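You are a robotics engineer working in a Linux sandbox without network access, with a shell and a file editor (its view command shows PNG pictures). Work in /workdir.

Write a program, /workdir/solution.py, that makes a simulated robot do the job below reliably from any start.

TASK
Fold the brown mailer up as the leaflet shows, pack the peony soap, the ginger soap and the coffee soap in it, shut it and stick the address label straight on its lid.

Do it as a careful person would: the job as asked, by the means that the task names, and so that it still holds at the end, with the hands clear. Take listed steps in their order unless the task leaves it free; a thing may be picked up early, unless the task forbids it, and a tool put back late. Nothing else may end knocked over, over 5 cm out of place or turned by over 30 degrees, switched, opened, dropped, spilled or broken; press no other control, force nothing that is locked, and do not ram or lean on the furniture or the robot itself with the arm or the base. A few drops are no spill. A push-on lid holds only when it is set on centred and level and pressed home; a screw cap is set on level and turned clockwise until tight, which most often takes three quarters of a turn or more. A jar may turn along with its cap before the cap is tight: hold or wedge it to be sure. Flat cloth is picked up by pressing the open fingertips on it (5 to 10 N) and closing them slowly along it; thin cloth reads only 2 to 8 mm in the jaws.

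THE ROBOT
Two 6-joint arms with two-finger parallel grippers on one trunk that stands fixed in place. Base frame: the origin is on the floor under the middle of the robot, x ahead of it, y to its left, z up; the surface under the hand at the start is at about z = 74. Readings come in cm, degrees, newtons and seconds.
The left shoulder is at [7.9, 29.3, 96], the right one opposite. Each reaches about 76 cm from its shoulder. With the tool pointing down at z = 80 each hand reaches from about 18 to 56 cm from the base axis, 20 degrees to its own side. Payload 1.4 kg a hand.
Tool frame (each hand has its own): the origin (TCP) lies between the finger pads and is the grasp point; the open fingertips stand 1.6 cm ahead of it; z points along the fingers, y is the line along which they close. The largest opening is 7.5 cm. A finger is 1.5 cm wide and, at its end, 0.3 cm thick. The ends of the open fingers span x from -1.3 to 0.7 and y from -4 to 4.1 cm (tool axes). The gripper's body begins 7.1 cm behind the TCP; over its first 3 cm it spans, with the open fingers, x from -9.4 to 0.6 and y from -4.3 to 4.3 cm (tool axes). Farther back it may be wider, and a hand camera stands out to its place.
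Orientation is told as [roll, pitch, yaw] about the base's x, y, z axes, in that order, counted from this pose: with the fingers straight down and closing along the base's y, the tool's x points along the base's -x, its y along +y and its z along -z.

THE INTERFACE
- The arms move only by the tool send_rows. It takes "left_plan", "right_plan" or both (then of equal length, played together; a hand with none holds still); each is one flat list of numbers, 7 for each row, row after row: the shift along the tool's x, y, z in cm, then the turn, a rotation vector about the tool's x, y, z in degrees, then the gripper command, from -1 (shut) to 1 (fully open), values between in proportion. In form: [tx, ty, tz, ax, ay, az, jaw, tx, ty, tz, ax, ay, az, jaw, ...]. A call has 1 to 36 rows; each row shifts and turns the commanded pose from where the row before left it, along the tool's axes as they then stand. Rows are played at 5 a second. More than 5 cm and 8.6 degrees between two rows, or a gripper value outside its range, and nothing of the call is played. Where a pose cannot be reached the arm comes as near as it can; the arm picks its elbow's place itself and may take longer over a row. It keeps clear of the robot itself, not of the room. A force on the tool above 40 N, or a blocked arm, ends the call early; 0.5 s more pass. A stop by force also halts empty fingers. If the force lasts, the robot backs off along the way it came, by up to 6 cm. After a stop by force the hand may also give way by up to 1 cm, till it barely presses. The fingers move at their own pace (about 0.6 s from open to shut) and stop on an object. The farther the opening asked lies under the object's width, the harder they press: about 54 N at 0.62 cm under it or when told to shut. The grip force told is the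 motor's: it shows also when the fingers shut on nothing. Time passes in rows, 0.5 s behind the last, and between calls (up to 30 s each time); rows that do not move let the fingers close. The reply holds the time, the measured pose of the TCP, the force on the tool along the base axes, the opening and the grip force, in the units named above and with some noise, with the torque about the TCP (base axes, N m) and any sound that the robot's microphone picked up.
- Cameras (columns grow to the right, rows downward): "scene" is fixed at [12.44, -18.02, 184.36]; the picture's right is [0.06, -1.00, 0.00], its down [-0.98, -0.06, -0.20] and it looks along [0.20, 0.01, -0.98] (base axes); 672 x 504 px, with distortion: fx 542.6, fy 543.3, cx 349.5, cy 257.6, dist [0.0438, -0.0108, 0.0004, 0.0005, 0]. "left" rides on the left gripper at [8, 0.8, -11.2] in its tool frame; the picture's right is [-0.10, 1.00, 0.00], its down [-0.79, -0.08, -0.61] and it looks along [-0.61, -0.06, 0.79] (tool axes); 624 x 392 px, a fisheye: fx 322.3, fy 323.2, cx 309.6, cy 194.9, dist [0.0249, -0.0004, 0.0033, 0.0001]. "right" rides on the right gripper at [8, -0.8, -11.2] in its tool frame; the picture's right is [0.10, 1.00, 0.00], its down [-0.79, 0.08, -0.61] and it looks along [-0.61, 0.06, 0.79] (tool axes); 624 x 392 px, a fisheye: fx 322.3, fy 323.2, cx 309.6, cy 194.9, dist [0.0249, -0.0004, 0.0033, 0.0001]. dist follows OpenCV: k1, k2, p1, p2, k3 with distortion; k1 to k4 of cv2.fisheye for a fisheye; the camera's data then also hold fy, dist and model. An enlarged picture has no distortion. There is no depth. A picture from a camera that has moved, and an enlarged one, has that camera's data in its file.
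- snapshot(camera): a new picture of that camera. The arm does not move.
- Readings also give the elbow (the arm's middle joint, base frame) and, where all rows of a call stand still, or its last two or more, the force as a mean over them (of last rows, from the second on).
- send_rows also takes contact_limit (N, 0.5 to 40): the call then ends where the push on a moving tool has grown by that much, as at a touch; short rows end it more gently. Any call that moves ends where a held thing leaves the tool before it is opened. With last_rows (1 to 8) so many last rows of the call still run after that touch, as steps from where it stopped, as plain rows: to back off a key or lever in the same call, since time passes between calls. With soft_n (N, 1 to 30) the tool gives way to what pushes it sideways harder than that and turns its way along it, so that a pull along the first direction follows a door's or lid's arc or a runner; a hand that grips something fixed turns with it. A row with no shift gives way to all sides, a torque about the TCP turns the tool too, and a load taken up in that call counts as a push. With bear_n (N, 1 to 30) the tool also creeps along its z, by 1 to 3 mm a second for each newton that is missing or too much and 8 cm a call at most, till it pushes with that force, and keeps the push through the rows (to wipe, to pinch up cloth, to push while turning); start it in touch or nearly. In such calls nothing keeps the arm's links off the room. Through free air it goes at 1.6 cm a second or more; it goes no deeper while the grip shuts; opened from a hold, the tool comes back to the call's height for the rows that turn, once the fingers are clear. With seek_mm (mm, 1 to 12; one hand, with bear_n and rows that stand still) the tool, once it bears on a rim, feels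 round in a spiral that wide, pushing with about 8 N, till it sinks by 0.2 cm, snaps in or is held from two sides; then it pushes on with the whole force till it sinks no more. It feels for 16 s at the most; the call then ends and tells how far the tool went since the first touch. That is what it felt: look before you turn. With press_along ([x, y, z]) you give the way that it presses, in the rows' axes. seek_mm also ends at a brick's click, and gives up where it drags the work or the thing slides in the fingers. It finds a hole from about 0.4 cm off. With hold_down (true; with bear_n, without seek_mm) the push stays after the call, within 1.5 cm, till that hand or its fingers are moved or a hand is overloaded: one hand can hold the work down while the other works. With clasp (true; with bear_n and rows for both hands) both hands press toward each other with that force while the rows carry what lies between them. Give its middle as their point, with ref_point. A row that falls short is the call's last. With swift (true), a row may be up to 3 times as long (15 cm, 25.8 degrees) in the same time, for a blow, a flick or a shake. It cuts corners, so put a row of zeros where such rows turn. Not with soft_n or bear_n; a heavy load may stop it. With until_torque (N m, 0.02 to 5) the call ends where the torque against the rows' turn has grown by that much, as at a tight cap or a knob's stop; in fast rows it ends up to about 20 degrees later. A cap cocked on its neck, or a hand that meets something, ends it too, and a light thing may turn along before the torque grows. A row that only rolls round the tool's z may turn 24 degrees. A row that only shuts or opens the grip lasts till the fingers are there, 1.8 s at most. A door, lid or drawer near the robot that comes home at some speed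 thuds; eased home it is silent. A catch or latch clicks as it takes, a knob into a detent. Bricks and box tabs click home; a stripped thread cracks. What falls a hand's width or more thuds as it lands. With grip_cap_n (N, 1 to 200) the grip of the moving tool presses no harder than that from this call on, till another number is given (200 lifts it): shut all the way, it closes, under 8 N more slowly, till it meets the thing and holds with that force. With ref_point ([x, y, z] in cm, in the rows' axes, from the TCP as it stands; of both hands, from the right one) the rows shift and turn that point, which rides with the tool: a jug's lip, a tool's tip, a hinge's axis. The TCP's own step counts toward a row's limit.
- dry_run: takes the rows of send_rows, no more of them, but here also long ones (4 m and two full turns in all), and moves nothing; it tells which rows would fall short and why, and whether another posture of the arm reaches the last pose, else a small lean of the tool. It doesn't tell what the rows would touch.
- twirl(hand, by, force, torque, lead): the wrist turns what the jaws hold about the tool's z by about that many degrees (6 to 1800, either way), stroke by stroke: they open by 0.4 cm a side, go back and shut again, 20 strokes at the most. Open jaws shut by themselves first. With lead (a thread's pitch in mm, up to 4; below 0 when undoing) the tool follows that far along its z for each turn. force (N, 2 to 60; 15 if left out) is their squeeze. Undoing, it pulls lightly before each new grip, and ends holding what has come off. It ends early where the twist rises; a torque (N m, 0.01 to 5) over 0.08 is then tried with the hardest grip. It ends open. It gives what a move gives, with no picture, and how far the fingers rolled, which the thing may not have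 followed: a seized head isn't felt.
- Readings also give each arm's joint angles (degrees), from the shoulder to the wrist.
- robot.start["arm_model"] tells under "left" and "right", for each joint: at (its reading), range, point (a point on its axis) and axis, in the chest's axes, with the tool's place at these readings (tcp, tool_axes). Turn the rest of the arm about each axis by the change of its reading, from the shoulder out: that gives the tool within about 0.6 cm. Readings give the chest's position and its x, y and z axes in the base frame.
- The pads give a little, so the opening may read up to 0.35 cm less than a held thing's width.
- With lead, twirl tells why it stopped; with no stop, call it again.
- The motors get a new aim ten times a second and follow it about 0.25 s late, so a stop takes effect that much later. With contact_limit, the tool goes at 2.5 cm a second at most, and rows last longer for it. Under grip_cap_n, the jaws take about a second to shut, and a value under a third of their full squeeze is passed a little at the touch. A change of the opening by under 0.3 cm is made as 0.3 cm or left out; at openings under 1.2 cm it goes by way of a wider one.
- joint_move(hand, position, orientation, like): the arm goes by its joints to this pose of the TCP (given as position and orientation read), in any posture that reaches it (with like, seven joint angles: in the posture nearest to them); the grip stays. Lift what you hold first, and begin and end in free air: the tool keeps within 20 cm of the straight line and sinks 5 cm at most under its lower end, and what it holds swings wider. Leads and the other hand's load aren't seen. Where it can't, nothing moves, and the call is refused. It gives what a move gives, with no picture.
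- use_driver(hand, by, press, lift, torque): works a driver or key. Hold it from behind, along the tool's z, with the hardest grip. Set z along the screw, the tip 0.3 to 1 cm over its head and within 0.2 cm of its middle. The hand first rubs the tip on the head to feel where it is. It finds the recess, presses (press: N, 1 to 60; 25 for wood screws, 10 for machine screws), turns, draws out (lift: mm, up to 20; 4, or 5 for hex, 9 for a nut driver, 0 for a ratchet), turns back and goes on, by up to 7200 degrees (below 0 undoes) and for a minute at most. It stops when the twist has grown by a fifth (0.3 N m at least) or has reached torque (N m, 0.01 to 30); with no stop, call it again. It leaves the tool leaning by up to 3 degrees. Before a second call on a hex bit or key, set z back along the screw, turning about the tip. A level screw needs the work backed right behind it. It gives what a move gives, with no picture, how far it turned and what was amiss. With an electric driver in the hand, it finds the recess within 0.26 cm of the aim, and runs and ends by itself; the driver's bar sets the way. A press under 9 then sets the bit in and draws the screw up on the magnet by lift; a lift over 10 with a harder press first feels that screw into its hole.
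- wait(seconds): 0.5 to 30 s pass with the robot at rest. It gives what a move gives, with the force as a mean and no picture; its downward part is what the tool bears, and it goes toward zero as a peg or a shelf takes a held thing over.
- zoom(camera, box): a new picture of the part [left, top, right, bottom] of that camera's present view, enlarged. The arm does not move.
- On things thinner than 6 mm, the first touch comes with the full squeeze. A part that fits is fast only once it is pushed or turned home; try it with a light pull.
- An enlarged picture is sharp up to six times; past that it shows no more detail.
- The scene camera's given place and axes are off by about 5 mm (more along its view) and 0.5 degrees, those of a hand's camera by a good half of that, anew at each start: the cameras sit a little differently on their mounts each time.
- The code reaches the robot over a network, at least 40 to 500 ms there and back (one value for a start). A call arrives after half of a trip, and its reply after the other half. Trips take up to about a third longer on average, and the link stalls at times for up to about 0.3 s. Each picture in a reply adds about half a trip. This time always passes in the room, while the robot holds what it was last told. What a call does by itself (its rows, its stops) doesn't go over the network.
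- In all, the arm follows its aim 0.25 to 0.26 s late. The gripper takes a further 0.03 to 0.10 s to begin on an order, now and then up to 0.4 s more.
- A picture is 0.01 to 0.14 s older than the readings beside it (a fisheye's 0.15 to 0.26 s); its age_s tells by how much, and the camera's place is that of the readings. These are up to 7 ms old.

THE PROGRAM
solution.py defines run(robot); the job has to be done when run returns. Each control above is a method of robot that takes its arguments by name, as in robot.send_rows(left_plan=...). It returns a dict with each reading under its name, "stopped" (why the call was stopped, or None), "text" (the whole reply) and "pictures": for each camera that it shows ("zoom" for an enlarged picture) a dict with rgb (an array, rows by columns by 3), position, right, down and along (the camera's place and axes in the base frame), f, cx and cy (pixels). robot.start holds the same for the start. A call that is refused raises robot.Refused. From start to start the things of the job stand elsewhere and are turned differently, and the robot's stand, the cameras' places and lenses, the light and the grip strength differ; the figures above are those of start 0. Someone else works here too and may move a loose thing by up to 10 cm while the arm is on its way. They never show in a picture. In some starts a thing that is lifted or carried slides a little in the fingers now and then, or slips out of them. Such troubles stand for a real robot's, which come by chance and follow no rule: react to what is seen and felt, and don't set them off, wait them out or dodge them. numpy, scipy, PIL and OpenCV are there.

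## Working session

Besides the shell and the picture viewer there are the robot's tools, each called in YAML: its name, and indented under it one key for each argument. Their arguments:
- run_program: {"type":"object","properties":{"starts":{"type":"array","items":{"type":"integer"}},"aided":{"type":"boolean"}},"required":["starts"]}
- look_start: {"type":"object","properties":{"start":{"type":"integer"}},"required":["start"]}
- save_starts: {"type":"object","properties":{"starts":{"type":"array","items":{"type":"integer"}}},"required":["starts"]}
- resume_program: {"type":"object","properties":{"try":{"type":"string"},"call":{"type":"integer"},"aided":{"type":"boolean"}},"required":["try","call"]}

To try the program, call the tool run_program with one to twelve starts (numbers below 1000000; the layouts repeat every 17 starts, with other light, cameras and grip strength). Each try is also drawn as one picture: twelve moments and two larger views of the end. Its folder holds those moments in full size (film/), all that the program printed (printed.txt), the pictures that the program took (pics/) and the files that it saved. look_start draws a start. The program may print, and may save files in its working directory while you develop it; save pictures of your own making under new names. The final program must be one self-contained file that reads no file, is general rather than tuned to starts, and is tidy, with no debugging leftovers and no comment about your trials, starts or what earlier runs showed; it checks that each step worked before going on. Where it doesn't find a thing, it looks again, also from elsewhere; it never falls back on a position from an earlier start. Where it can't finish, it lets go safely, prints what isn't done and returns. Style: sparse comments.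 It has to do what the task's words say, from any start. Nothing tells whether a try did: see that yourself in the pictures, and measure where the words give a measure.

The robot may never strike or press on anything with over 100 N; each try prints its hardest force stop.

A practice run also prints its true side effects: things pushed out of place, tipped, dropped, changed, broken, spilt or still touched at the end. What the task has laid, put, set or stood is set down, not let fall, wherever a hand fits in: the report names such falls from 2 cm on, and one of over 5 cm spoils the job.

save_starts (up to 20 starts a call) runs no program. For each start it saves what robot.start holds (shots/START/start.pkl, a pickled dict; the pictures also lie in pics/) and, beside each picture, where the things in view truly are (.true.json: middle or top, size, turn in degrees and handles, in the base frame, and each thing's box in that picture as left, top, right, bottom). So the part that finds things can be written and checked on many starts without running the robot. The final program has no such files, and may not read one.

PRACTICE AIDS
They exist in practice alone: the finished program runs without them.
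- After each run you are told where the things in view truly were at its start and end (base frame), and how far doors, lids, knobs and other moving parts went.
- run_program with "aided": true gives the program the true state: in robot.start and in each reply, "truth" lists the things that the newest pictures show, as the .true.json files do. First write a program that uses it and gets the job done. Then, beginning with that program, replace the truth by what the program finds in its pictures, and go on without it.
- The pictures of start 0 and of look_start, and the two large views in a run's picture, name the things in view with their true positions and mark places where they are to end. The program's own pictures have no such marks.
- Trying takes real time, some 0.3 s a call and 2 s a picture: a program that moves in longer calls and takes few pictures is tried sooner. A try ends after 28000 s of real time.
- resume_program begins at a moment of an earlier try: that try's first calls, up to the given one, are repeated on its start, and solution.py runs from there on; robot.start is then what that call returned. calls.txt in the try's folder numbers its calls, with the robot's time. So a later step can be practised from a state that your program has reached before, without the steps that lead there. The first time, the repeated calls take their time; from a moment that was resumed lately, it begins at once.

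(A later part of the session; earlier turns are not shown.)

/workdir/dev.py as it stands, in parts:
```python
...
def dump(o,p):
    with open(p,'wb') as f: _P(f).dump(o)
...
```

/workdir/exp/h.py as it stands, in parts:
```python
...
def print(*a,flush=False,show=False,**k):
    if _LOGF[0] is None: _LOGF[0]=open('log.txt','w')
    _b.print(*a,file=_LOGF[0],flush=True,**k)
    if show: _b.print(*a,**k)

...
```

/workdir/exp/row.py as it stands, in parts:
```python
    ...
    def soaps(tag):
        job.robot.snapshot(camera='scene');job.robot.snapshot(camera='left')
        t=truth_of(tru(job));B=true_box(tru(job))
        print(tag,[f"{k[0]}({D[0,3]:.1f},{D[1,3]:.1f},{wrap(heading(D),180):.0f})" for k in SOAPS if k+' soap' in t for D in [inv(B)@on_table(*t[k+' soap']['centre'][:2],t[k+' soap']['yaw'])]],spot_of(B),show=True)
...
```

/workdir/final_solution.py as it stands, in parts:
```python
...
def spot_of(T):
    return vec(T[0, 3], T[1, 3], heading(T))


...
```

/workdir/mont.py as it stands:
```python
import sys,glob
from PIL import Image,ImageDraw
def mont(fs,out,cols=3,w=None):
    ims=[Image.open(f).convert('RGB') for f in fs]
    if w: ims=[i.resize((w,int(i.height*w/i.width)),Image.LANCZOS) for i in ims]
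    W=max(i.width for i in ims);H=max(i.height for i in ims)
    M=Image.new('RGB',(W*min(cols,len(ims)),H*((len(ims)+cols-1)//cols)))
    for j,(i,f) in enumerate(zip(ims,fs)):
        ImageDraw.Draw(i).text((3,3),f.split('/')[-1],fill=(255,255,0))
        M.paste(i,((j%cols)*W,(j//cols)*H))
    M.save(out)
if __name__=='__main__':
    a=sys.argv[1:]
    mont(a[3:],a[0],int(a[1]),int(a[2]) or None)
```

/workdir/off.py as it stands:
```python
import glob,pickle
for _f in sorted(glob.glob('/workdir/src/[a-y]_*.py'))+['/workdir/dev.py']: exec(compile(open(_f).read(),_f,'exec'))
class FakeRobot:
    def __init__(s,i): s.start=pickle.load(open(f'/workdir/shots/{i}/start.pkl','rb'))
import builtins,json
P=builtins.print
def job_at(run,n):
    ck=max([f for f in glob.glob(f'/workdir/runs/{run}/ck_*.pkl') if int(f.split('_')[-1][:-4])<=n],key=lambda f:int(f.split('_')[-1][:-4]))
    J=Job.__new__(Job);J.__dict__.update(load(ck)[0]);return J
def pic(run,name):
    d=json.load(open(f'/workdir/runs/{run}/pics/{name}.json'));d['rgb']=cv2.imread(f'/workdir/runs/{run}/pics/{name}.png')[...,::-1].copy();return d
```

View /tmp/in.png

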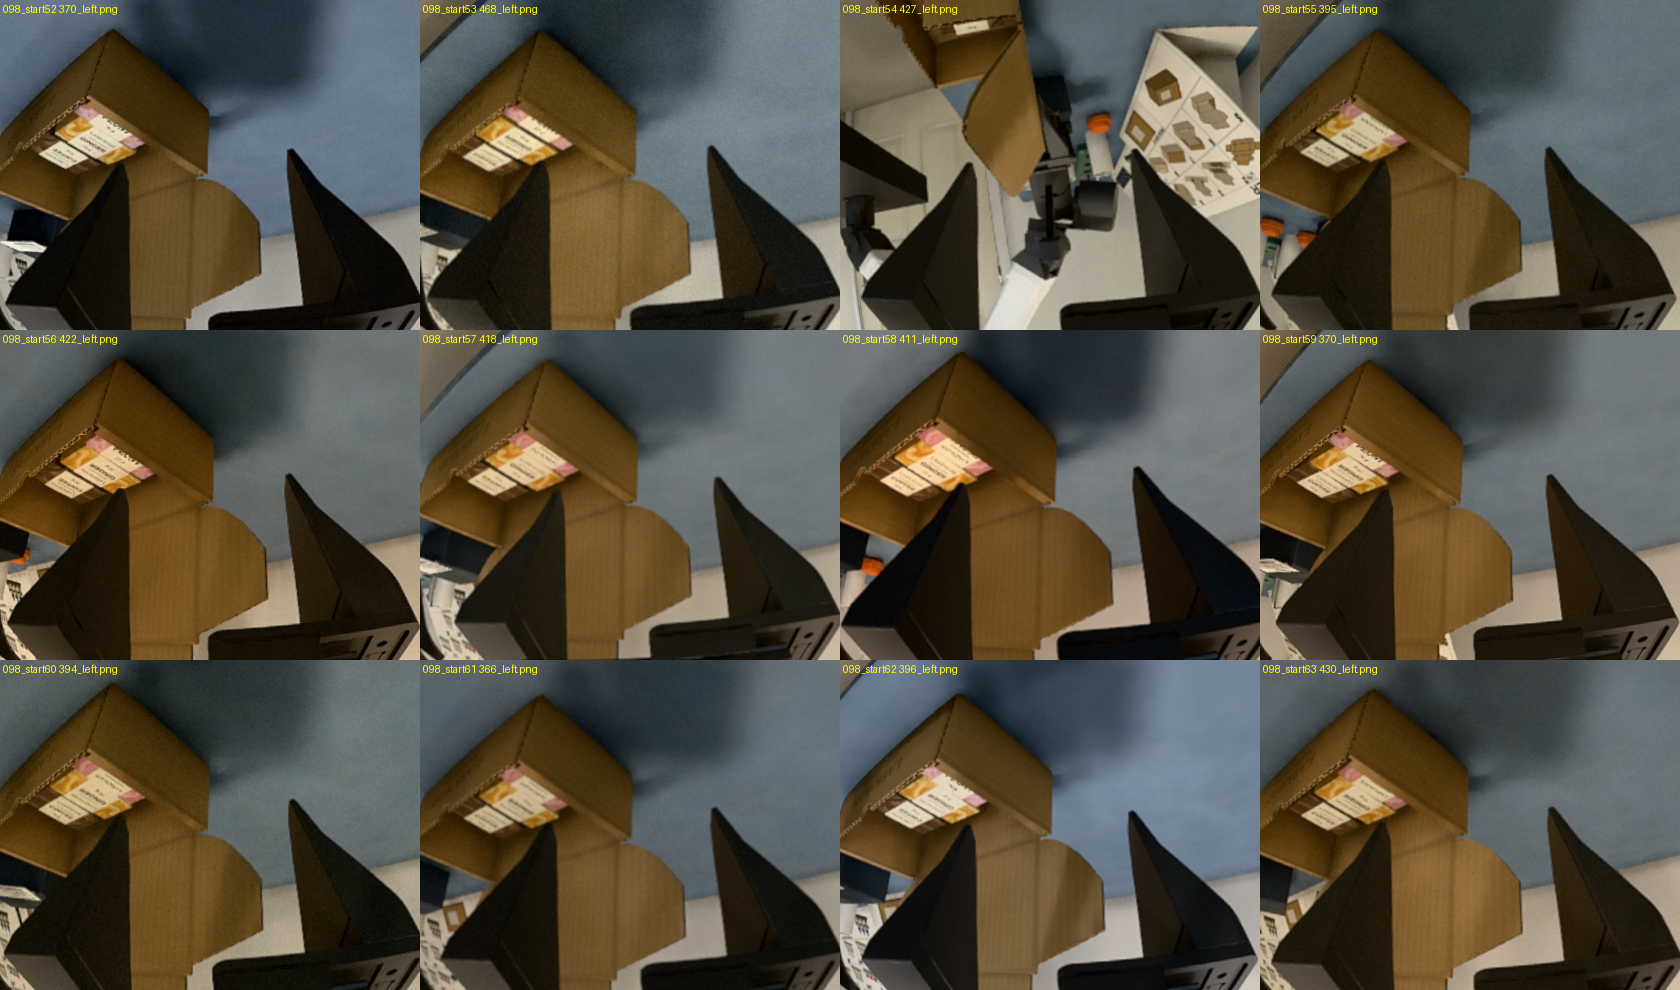

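View /tmp/end.png

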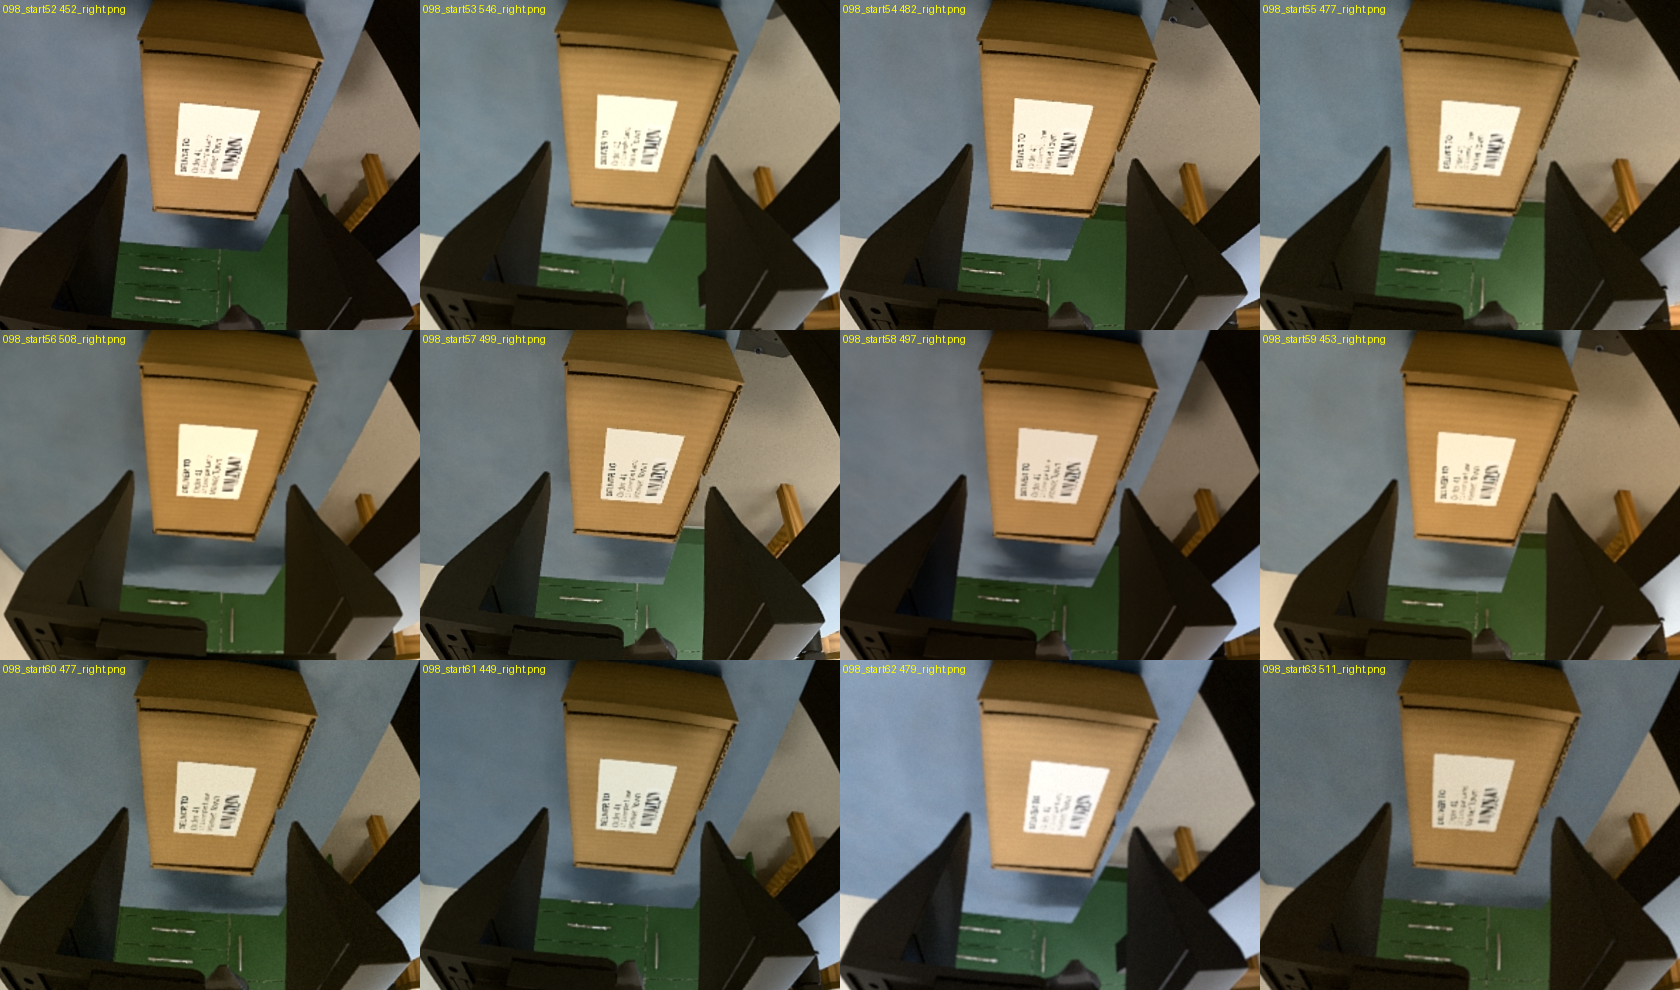

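```bash
cd /workdir; python3 mont.py /tmp/m.png 3 560 $(ls runs/098_start54/pics/*.png | tail -13 | head -6); cat dryplan.py
```

```text
exec(open('/workdir/off.py').read())
import sys,time
print=P
def S(J,tag,*a):
    if tag.startswith('laid'): print('     ',tag)
def take_soap(J,kind,grasp): print('   take',kind,grasp,J.soaps[kind].round(0));return True
def holds_soap(J): return True
Job.rest=lambda *a:None
Arms.move=lambda *a,**k:None
def slide_blank(J,route): print('   move',route[-1]);J.track.place=on_table(*route[-1])
carry_box=clasp_box=slide_blank
def dry(run,moved=None):
    J=job_at(run,14);J.misses=[];J.shifts=[];J.packing=None
    if moved: J.soaps.update({k:np.array(v,float) for k,v in moved.items()})
    print('=====',run,spot_of(J.place).round(0),{k:v.round(0).tolist() for k,v in J.soaps.items()},J.room.front,J.room.left)
    tasks=all_tasks()
    for i,t in enumerate(tasks):
        t0=time.time()
        make_room(J,tasks[i:]);sp=spot_of(J.place);e=t.ease(J,sp[None])[:,0]
        near={k:round(float(soap_block(s).distance(busy_points(J,[t],[sp],sp[None])).min(initial=9)),1) for k,s in J.soaps.items()}
        print(f'{t.trouble[4:22]:20s} way {e.argmax()} ease {e.max():.0f} {time.time()-t0:.1f}s',{k:v for k,v in near.items() if v<1} or '',end=' ')
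        if t.soap: print(best_grasp(J,t.soap,packing_grasps(),J.place),end='');J.soaps.pop(t.soap)
        print()
        if isinstance(t,Pry): J.track.expect({t.name:22},1)
        elif hasattr(t,'name'): J.track.expect({t.name:88},1)
        elif isinstance(t,FirstSide): J.locked.append('left');J.track.expect(SecondSide.shape,1)
        elif isinstance(t,SecondSide): J.locked.append('right');J.track.expect(BOX,1)
        elif isinstance(t,TuckIn): J.track.expect(SHUT,1)
if __name__=='__main__':
    for r in sys.argv[1:]:
        if '+' in r: dry(r[:-1],{'peony':(74.75,33.1,165)})
        else: dry(r)
```

View /tmp/m.png

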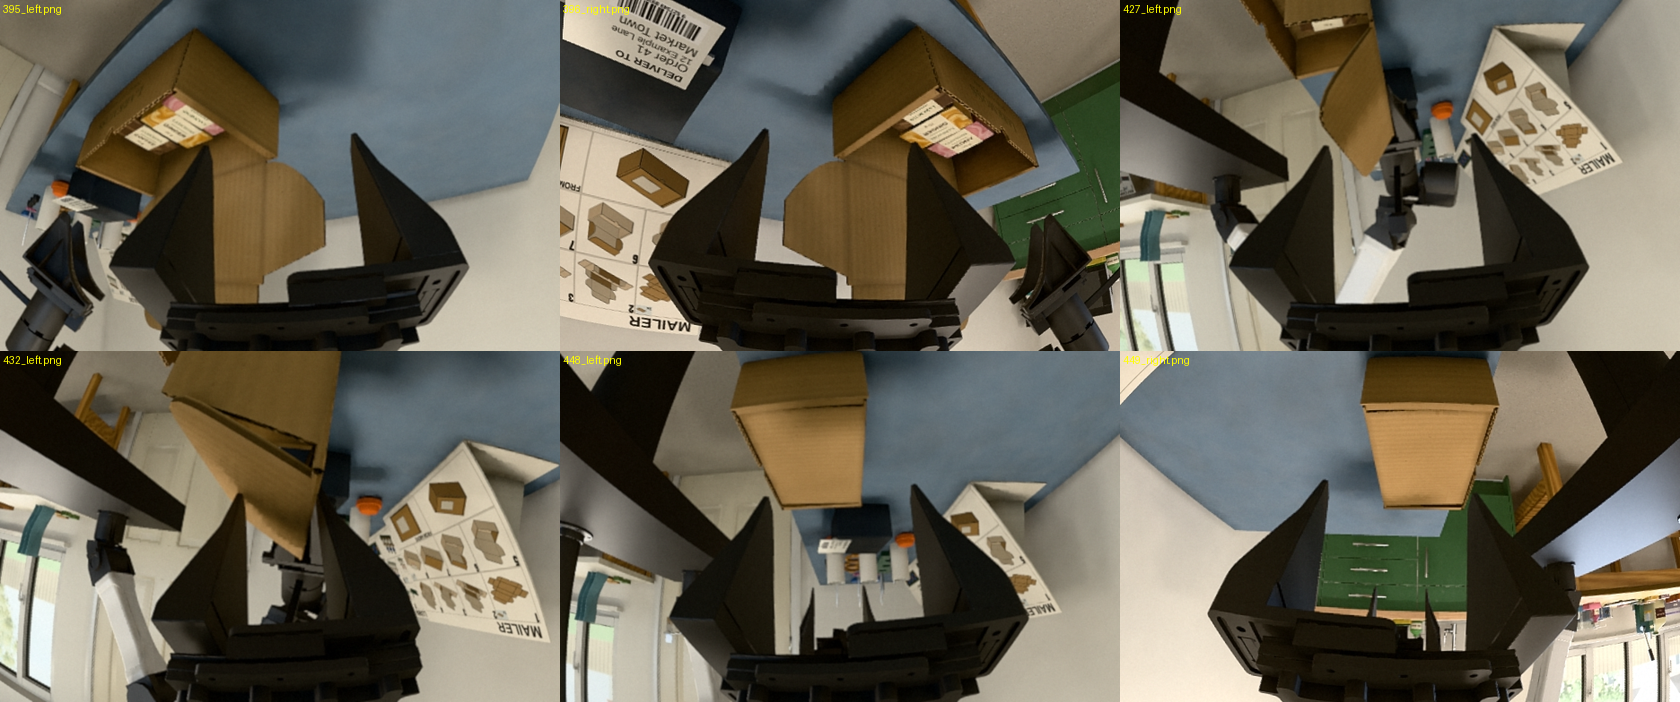

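```bash
cd /workdir; cat > /tmp/l.py <<'E'
exec(open('/workdir/off.py').read())
import os
best={}
for d in sorted(glob.glob('/workdir/runs/09[3-7]_start*')):
    cks=sorted(int(f.split('_')[-1][:-4]) for f in glob.glob(d+'/ck_*.pkl'))
    if cks and cks[0]<25: best[int(d.split('start')[1])%17]=(d.split('/')[-1],cks[0])
for k in sorted(best):
    run,n=best[k];J=job_at(run,n)
    P(k,run,n,'front',J.room.front,'left',round(J.room.left),'blank',spot_of(J.place).round(),'label',spot_of(J.label).round(),{k:v.round().tolist() for k,v in J.soaps.items()})
pickle.dump(best,open('/workdir/best.pkl','wb'))
E
python3 /tmp/l.py; for s in 53:248 62:222; do sed -n "${s#*:},+12p" runs/098_start${s%:*}/calls.txt | tr '\n' ';'; echo; done; grep -h "!!" runs/09[5-7]_start*/log.txt | grep -v "held thing" | sed 's/^ *!! [0-9]* //; s/row [0-9]*/row/g; s/short by.*//' | cut -c1-110 | sort | uniq -c | sort -rn
```

```text
0 097_start34 13 front 19.5 left 32 blank [ 44.  -3. -31.] label [ 27. -42. -15.] {'peony': [26.0, 17.0, -0.0], 'ginger': [38.0, 25.0, 95.0], 'coffee': [50.0, 24.0, 163.0]}
1 097_start18 10 front 24.5 left 36 blank [46. -0.  0.] label [ 48. -31. -24.] {'peony': [30.0, 29.0, 96.0], 'ginger': [38.0, 29.0, 121.0], 'coffee': [65.0, 25.0, 157.0]}
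2 097_start36 13 front 24.5 left 52 blank [  51.   20. -113.] label [ 38. -21.  -1.] {'ginger': [43.0, 44.0, 86.0], 'coffee': [53.0, 40.0, 83.0], 'peony': [30.0, 47.0, 9.0]}
3 096_start20 13 front 29.5 left 46 blank [ 42.   7. -13.] label [ 38. -25.  -8.] {'ginger': [63.0, 36.0, 28.0], 'coffee': [35.0, 31.0, 124.0], 'peony': [40.0, 41.0, 32.0]}
4 095_start21 13 front 29.5 left 46 blank [42.  8. 19.] label [ 54. -25.   0.] {'ginger': [45.0, 38.0, 83.0], 'coffee': [60.0, 37.0, 74.0], 'peony': [34.0, 39.0, 80.0]}
5 097_start39 13 front 19.5 left 52 blank [ 31.  12. -10.] label [ 30. -22.  -5.] {'coffee': [53.0, 38.0, 33.0], 'peony': [26.0, 45.0, 140.0], 'ginger': [38.0, 46.0, 87.0]}
6 095_start23 10 front 29.5 left 42 blank [ 44.   2. -11.] label [ 43. -31.  -4.] {'peony': [37.0, 27.0, 64.0], 'ginger': [47.0, 33.0, 107.0], 'coffee': [58.0, 28.0, 23.0]}
7 097_start24 10 front 24.5 left 42 blank [41.  1.  4.] label [ 33. -31. -15.] {'peony': [32.0, 31.0, 29.0], 'ginger': [63.0, 34.0, 90.0], 'coffee': [45.0, 31.0, 168.0]}
8 097_start25 10 front 29.5 left 46 blank [ 39.   6. -10.] label [ 44. -26. -19.] {'peony': [43.0, 40.0, 66.0], 'ginger': [56.0, 41.0, 14.0], 'coffee': [57.0, 31.0, 153.0]}
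9 097_start26 10 front 20.5 left 42 blank [31.  1.  3.] label [ 43. -24. -37.] {'peony': [27.0, 32.0, 46.0], 'ginger': [39.0, 35.0, 43.0], 'coffee': [51.0, 26.0, 31.0]}
10 097_start44 19 front 24.5 left 38 blank [ 37.  -3. -17.] label [ 38. -40.   3.] {'peony': [35.0, 31.0, 14.0], 'ginger': [60.0, 26.0, 55.0], 'coffee': [49.0, 29.0, -2.0]}
11 096_start28 13 front 25.5 left 46 blank [41. 10. 21.] label [ 37. -26. -16.] {'coffee': [52.0, 36.0, 139.0], 'peony': [31.0, 40.0, 93.0], 'ginger': [40.0, 41.0, 22.0]}
12 097_start29 19 front 19.5 left 36 blank [ 38.   1. -18.] label [ 38. -39.  22.] {'peony': [56.0, 19.0, 17.0], 'ginger': [27.0, 31.0, 58.0], 'coffee': [41.0, 30.0, 88.0]}
13 097_start30 19 front 29.5 left 46 blank [42.  3. 15.] label [ 50. -28.  20.] {'peony': [66.0, 29.0, 12.0], 'ginger': [52.0, 40.0, 91.0], 'coffee': [34.0, 31.0, 57.0]}
14 096_start48 10 front 34.5 left 46 blank [46.  9. 24.] label [ 44. -19. -33.] {'peony': [70.0, 37.0, 161.0], 'ginger': [56.0, 38.0, 2.0], 'coffee': [46.0, 37.0, 172.0]}
15 096_start32 10 front 24.5 left 46 blank [44.  7. 22.] label [ 36. -26.  -5.] {'peony': [31.0, 34.0, 42.0], 'ginger': [47.0, 38.0, 78.0], 'coffee': [59.0, 34.0, 108.0]}
16 097_start33 13 front 19.5 left 42 blank [30. -0. 10.] label [ 43. -31.  -5.] {'coffee': [53.0, 27.0, 57.0], 'peony': [25.0, 36.0, 98.0], 'ginger': [34.0, 35.0, 77.0]}
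248 601.2 s send_rows;249 603.3 s send_rows;250 604.4 s send_rows;251 607.2 s send_rows;252 610.1 s send_rows;253 611.0 s joint_move;254 611.9 s joint_move;255 614.5 s send_rows;256 614.6 s snapshot;257 614.9 s snapshot;258 623.3 s send_rows;259 625.9 s send_rows;260 627.6 s send_rows;
222 543.1 s send_rows;223 545.5 s send_rows;224 547.5 s send_rows;225 548.6 s send_rows;226 551.7 s send_rows;227 554.6 s send_rows;228 555.6 s joint_move;229 556.5 s joint_move;230 559.2 s send_rows;231 559.5 s snapshot;232 559.8 s snapshot;233 568.0 s send_rows;234 570.7 s send_rows;
     13 |left hand out of reach, approached as far as the arm can: row (row: the arm would meet the robot's body; 
     10 |left hand out of reach, approached as far as the arm can: row (row: the arm would meet the other arm; 
      8 |stopped in row (right hand): the arm was blocked; the commanded pose is now the measured one
      8 |stopped in row (right hand): the arm was blocked (hand on something outside); the commanded pose is now the m
      4 |stopped in row (left hand): the arm was blocked (hand on something outside); the commanded pose is now the me
      2 |stopped in row (left hand): the arm was blocked; the commanded pose is now the measured one
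      2 |right hand out of reach, approached as far as the arm can: row (row: the arm would meet the robot's body; 
      1 |stopped in row (right hand): the force on the tool passed its limit at 40 N (the readings are from after the 
      1 |stopped in row (left hand): the force on the tool passed its limit at 40 N (the readings are from after the s
      1 |left hand out of reach, approached as far as the arm can: row (row: the arm is stretched; 
      1 |left hand out of reach, approached as far as the arm can: row (row: joint 6 at its end (1 is at the shoulder)
      1 |heard: click, click |stopped in row (right hand): the arm was blocked; the commanded pose is now the measured
```

```bash
cd /workdir; for f in runs/09[5-7]_start*/log.txt; do awk -v r=${f:5:11} '/^\* /{task=$0; sub(/ way.*/,"",task); pos=$0; sub(/.* at /,"",pos); sub(/M\[.*/,"",pos)} /!!/ && !/held thing/ {m=$0; sub(/; the comm.*/,"",m); gsub(/out of reach, approached as far as the arm can/,"short",m); print r, task, pos, "after:", substr(prev,1,12), substr(m,1,120)} !/tab|look|seek|!!/{prev=$0}' $f; done | cut -c1-250; for s in 52 53 54 55 56 57 58 59 60 61 62 63; do echo -n "$s: "; awk '/joint_move/{printf "%s ",$1}' runs/098_start$s/calls.txt; echo; done
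```

```text
095_start17   after: plan M[0.8 0   !! 39 |left hand short: row 11 (row 11: joint 6 at its end (1 is at the shoulder); short by 0.4 cm and 8.0 degrees)
095_start21 * the lid is not tucked in [38.95 4.11 -0.31]  after: opened l[-1.   !! 382 |stopped in row 10 (left hand): the arm was blocked (hand on something outside)
095_start31 * the front would not stand up [42.8 16.73 3.97]  after: over r[-0.3    !! 115 |stopped in row 5 (right hand): the arm was blocked (hand on something outside)
095_start31 * the left back ear would not stand up [42.8 16.71 3.58]  after: * the left b   !! 164 |stopped in row 8 (right hand): the arm was blocked (hand on something outside)
095_start31 * the left back ear would not stand up [42.8 16.71 3.58]  after: * the left b   !! 169 |stopped in row 26 (right hand): the arm was blocked (hand on something outside)
095_start31 * the coffee soap is not packed [ 45.65 20.98 -17.6 ]  after: soap l[18.5    !! 372 |left hand short: row 1 (row 1: the arm is stretched; short by 0.0 cm and 3.0 degrees)
095_start31 * the coffee soap is not packed [ 45.65 20.98 -17.6 ]  after: * the coffee   !! 391 |stopped in row 32 (left hand): the arm was blocked
096_start22 * the right side did not lock [40.65 23.94 0.27]  after: release r[2.   !! 236 |stopped in row 12 (right hand): the arm was blocked
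096_start22 * the lid is not tucked in [35.83 3.58 5.2 ]  after: opened l[-1.   !! 354 |left hand short: row 7 (row 7: the arm would meet the robot's body; short by 1.7 cm and 4.0 degrees)
096_start24 * the lid is not tucked in [39.01 -1.24 -3.01]  after: opened l[-0.   !! 393 |stopped in row 10 (left hand): the arm was blocked (hand on something outside)
096_start24 * the lid is not shut [37.48 -1.12 -1.2 ]  after: * the lid is   !! 402 |stopped in row 10 (left hand): the arm was blocked (hand on something outside)
096_start24 * the lid is not shut [38.2 -1.85 -1.5 ]  after: * the lid is   !! 410 |right hand short: row 8 (row 8: the arm would meet the robot's body; short by 0.8 cm and 2.0 degrees) |stopped
096_start24 * the lid is not shut [39.3 -0.93 -1.73]  after: * the lid is   !! 419 |stopped in row 11 (left hand): the arm was blocked (hand on something outside)
096_start24 * the lid is not shut [40.09 -1.58 -1.19]  after: * the lid is   !! 427 |right hand short: row 9 (row 9: the arm would meet the robot's body; short by 0.9 cm and 2.0 degrees) |stopped
096_start27 * the front flap would not lift [39.54 -0.49 -6.15]  after: rolled r[-8.   !! 58 |stopped in row 12 (right hand): the force on the tool passed its limit at 40 N (the readings are from after the
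096_start28 * the left back ear would not stand up [39.21 8.77 -3.11]  after: * the left b   !! 166 |left hand short: row 18 (row 18: the arm would meet the other arm; short by 0.8 cm and 1.0 degrees)
096_start28 * the left back ear would not stand up [39.21 8.77 -3.11]  after: over l[8.1 5   !! 168 |left hand short: row 2 (row 2: the arm would meet the other arm; short by 3.1 cm and 3.0 degrees)
096_start28 * the left back ear would not stand up [39.21 8.77 -3.11]  after: over l[8.1 5   !! 170 |left hand short: row 1 (row 1: the arm would meet the other arm; short by 3.6 cm and 4.0 degrees)
096_start28 * the left side did not lock [39.13 8. -3.36]  after: roll l[5.6 8   !! 218 |stopped in row 4 (left hand): the arm was blocked
096_start28 * the lid is not tucked in [37.52 1.8 4.08]  after: opened l[-0.   !! 407 |stopped in row 5 (right hand): the arm was blocked
096_start28 * the lid is not tucked in [37.52 1.8 4.08]  after: opened l[-0.   !! 410 |left hand short: row 8 (row 8: the arm would meet the robot's body; short by 2.8 cm and 6.0 degrees)
096_start32 * the lid is not tucked in [37.95 1.58 4.73]  after: opened l[-0.   !! 393 |left hand short: row 8 (row 8: the arm would meet the robot's body; short by 1.6 cm and 3.0 degrees)
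096_start48 * the front would not stand up [44.8 13.63 -5.88]  after: over r[-0.1    !! 150 |stopped in row 5 (right hand): the arm was blocked (hand on something outside)
096_start48 * the left back ear would not stand up [44.59 13.72 -5.96]  after: * the left b   !! 188 |stopped in row 8 (right hand): the arm was blocked (hand on something outside)
096_start48 * the left back ear would not stand up [44.59 13.72 -5.96]  after: * the left b   !! 193 |stopped in row 26 (right hand): the arm was blocked (hand on something outside)
096_start48 * the right side did not lock [43.66 23.88 9.79]  after: release r[2.   !! 345 |stopped in row 12 (right hand): the arm was blocked
096_start48 * the right side did not lock [43.66 23.88 9.79]  after: press r[ 2.6   !! 348 |stopped in row 7 (right hand): the arm was blocked
097_start18 * the lid is not tucked in [39.11 -1.79 -0.06]  after: pressed l[-3   !! 378 |stopped in row 10 (right hand): the arm was blocked
097_start19 * the left back ear would not stand up [39.58 11.89 -6.7 ]  after: * the left b   !! 207 |stopped in row 8 (right hand): the arm was blocked (hand on something outside)
097_start19 * the right side did not lock [39.1 23.7 4.55]  after: release r[2.   !! 303 |stopped in row 12 (right hand): the arm was blocked
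097_start19 * the right side did not lock [39.1 23.7 4.55]  after: release r[ 2   !! 310 |left hand short: row 9 (row 9: the arm would meet the robot's body; short by 1.4 cm and 3.0 degrees)
097_start19 * the right side did not lock [39.1 23.7 4.55]  after: press l[1.7    !! 312 |left hand short: row 3 (row 3: the arm would meet the robot's body; short by 1.3 cm and 2.0 degrees)
097_start19 * the lid is not tucked in [36.26 6.18 4.51]  after: opened l[-0.   !! 444 |left hand short: row 8 (row 8: the arm would meet the robot's body; short by 2.5 cm and 5.0 degrees)
097_start24 * the left back ear would not stand up [42.08 7.09 -7.11]  after: * the left b   !! 177 |left hand short: row 18 (row 18: the arm would meet the other arm; short by 0.4 cm and 0.0 degrees)
097_start24 * the left back ear would not stand up [42.08 7.09 -7.11]  after: over l[8. 5.   !! 179 |left hand short: row 1 (row 1: the arm would meet the other arm; short by 1.4 cm and 1.0 degrees)
097_start24 * the left back ear would not stand up [42.08 7.09 -7.11]  after: over l[8. 5.   !! 181 |left hand short: row 1 (row 1: the arm would meet the other arm; short by 1.3 cm and 1.0 degrees)
097_start26 * the lid is not tucked in [37.48 1.46 4.21]  after: opened l[-0.   !! 390 |left hand short: row 8 (row 8: the arm would meet the robot's body; short by 1.3 cm and 3.0 degrees)
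097_start29 * the lid is not tucked in [36.05 -2.58 9.12]  after: opened l[-0.   !! 430 |left hand short: row 7 (row 7: the arm would meet the robot's body; short by 1.3 cm and 3.0 degrees)
097_start29 * the label is not on the lid [33.75 -2. 8.26]  after: label ('left   !! 444 |stopped in row 4 (left hand): the force on the tool passed its limit at 40 N (the readings are from after the 
097_start30 * the left back ear would not stand up [41.04 6.94 -6.94]  after: * the left b   !! 175 |left hand short: row 18 (row 18: the arm would meet the other arm; short by 0.8 cm and 1.0 degrees)
097_start30 * the left back ear would not stand up [41.04 6.94 -6.94]  after: over l[7.9 5   !! 177 |left hand short: row 2 (row 2: the arm would meet the other arm; short by 3.5 cm and 3.0 degrees)
097_start30 * the left back ear would not stand up [41.04 6.94 -6.94]  after: over l[7.9 5   !! 179 |left hand short: row 1 (row 1: the arm would meet the other arm; short by 3.3 cm and 3.0 degrees)
097_start30 * the left back ear would not stand up [41.04 6.94 -6.94]  after: over l[7.9 5   !! 181 |left hand short: row 1 (row 1: the arm would meet the other arm; short by 1.3 cm and 1.0 degrees) |right hand 
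097_start30 * the lid is not tucked in [37.6 2.12 -0.78]  after: opened l[-1.   !! 408 |left hand short: row 8 (row 8: the arm would meet the robot's body; short by 0.4 cm and 1.0 degrees)
097_start36 * the right side did not lock [38.95 24.07 4.92]  after: release r[2.   !! 282 |stopped in row 12 (right hand): the arm was blocked
097_start36 * the right side did not lock [38.95 24.07 4.92]  after: release r[ 2   !! 289 |left hand short: row 9 (row 9: the arm would meet the robot's body; short by 1.8 cm and 3.0 degrees)
097_start36 * the right side did not lock [38.95 24.07 4.92]  after: press l[1.9    !! 291 |left hand short: row 3 (row 3: the arm would meet the robot's body; short by 1.3 cm and 2.0 degrees)
097_start36 * the lid is not tucked in [36.65 5.76 4.61]  after: opened l[-0.   !! 455 |left hand short: row 8 (row 8: the arm would meet the robot's body; short by 2.4 cm and 5.0 degrees)
097_start39 * the front would not stand up [42.95 14.1 3.35]  after: over r[0.1 6   !! 101 |stopped in row 5 (right hand): the arm was blocked (hand on something outside)
097_start39 * the right side did not lock [40.88 24.29 0.23]  after: release r[2.   !! 252 |heard: click, click |stopped in row 10 (right hand): the arm was blocked
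097_start39 * the right side did not lock [40.88 24.29 0.23]  after: release r[2.   !! 256 |stopped in row 12 (right hand): the arm was blocked
097_start39 * the lid is not tucked in [36.15 3.57 3.39]  after: opened l[-0.   !! 387 |left hand short: row 8 (row 8: the arm would meet the robot's body; short by 2.9 cm and 6.0 degrees)
52: 204 205 246 247 376 377 
53: 80 253 254 292 299 313 315 396 398 411 413 466 
54: 223 224 260 270 400 
55: 152 154 156 228 229 274 275 398 
56: 232 233 267 277 289 291 366 368 424 426 
57: 225 226 277 278 420 421 
58: 167 169 171 241 242 418 419 
59: 203 204 248 249 376 377 
60: 230 231 275 276 
61: 191 192 242 243 372 373 
62: 228 229 260 273 401 403 
63: 122 131 140 259 260 306 307 430 432 
```

```bash
cd /workdir && cmp solution.py src_2030/final_solution.py && echo same && wc -l solution.py && python3 -c "import ast;ast.parse(open('solution.py').read());print('ok')" && grep -n "open(\|pickle\|truth\|imwrite\|savez\|np.save" solution.py | head -20; grep -c "#" solution.py; ls
```

```text
same
2766 solution.py
ok
3
__pycache__
ana1.py
ana10.py
ana11.py
ana12.py
ana13.py
ana2.py
ana3.py
ana4.py
ana5.py
ana6.py
ana7.py
ana8.py
ana9.py
best.pkl
build.sh
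calls.py
chk.py
dev.py
dry.py
dryplan.py
ed.py
exp
final.py
final_solution.py
inbox.py
j_fold_inchworm.bak
jobs.pkl
lag.pkl
lg.py
lg2.py
locks.py
maps.py
mkjobs.py
mont.py
off.py
pics
pnp.pkl
rect0.py
relook.py
runs
shots
solution.py
src
src_0950
src_1330
src_1430
src_1600
src_1820
src_1930
src_2030
start0
sv.py
t1.py
t10.py
t2.py
t3.py
t4.py
t5.py
t6.py
t7.py
t8.py
t9.py
tab.py
tq.py
unused.py
v.sh
variant.txt
```

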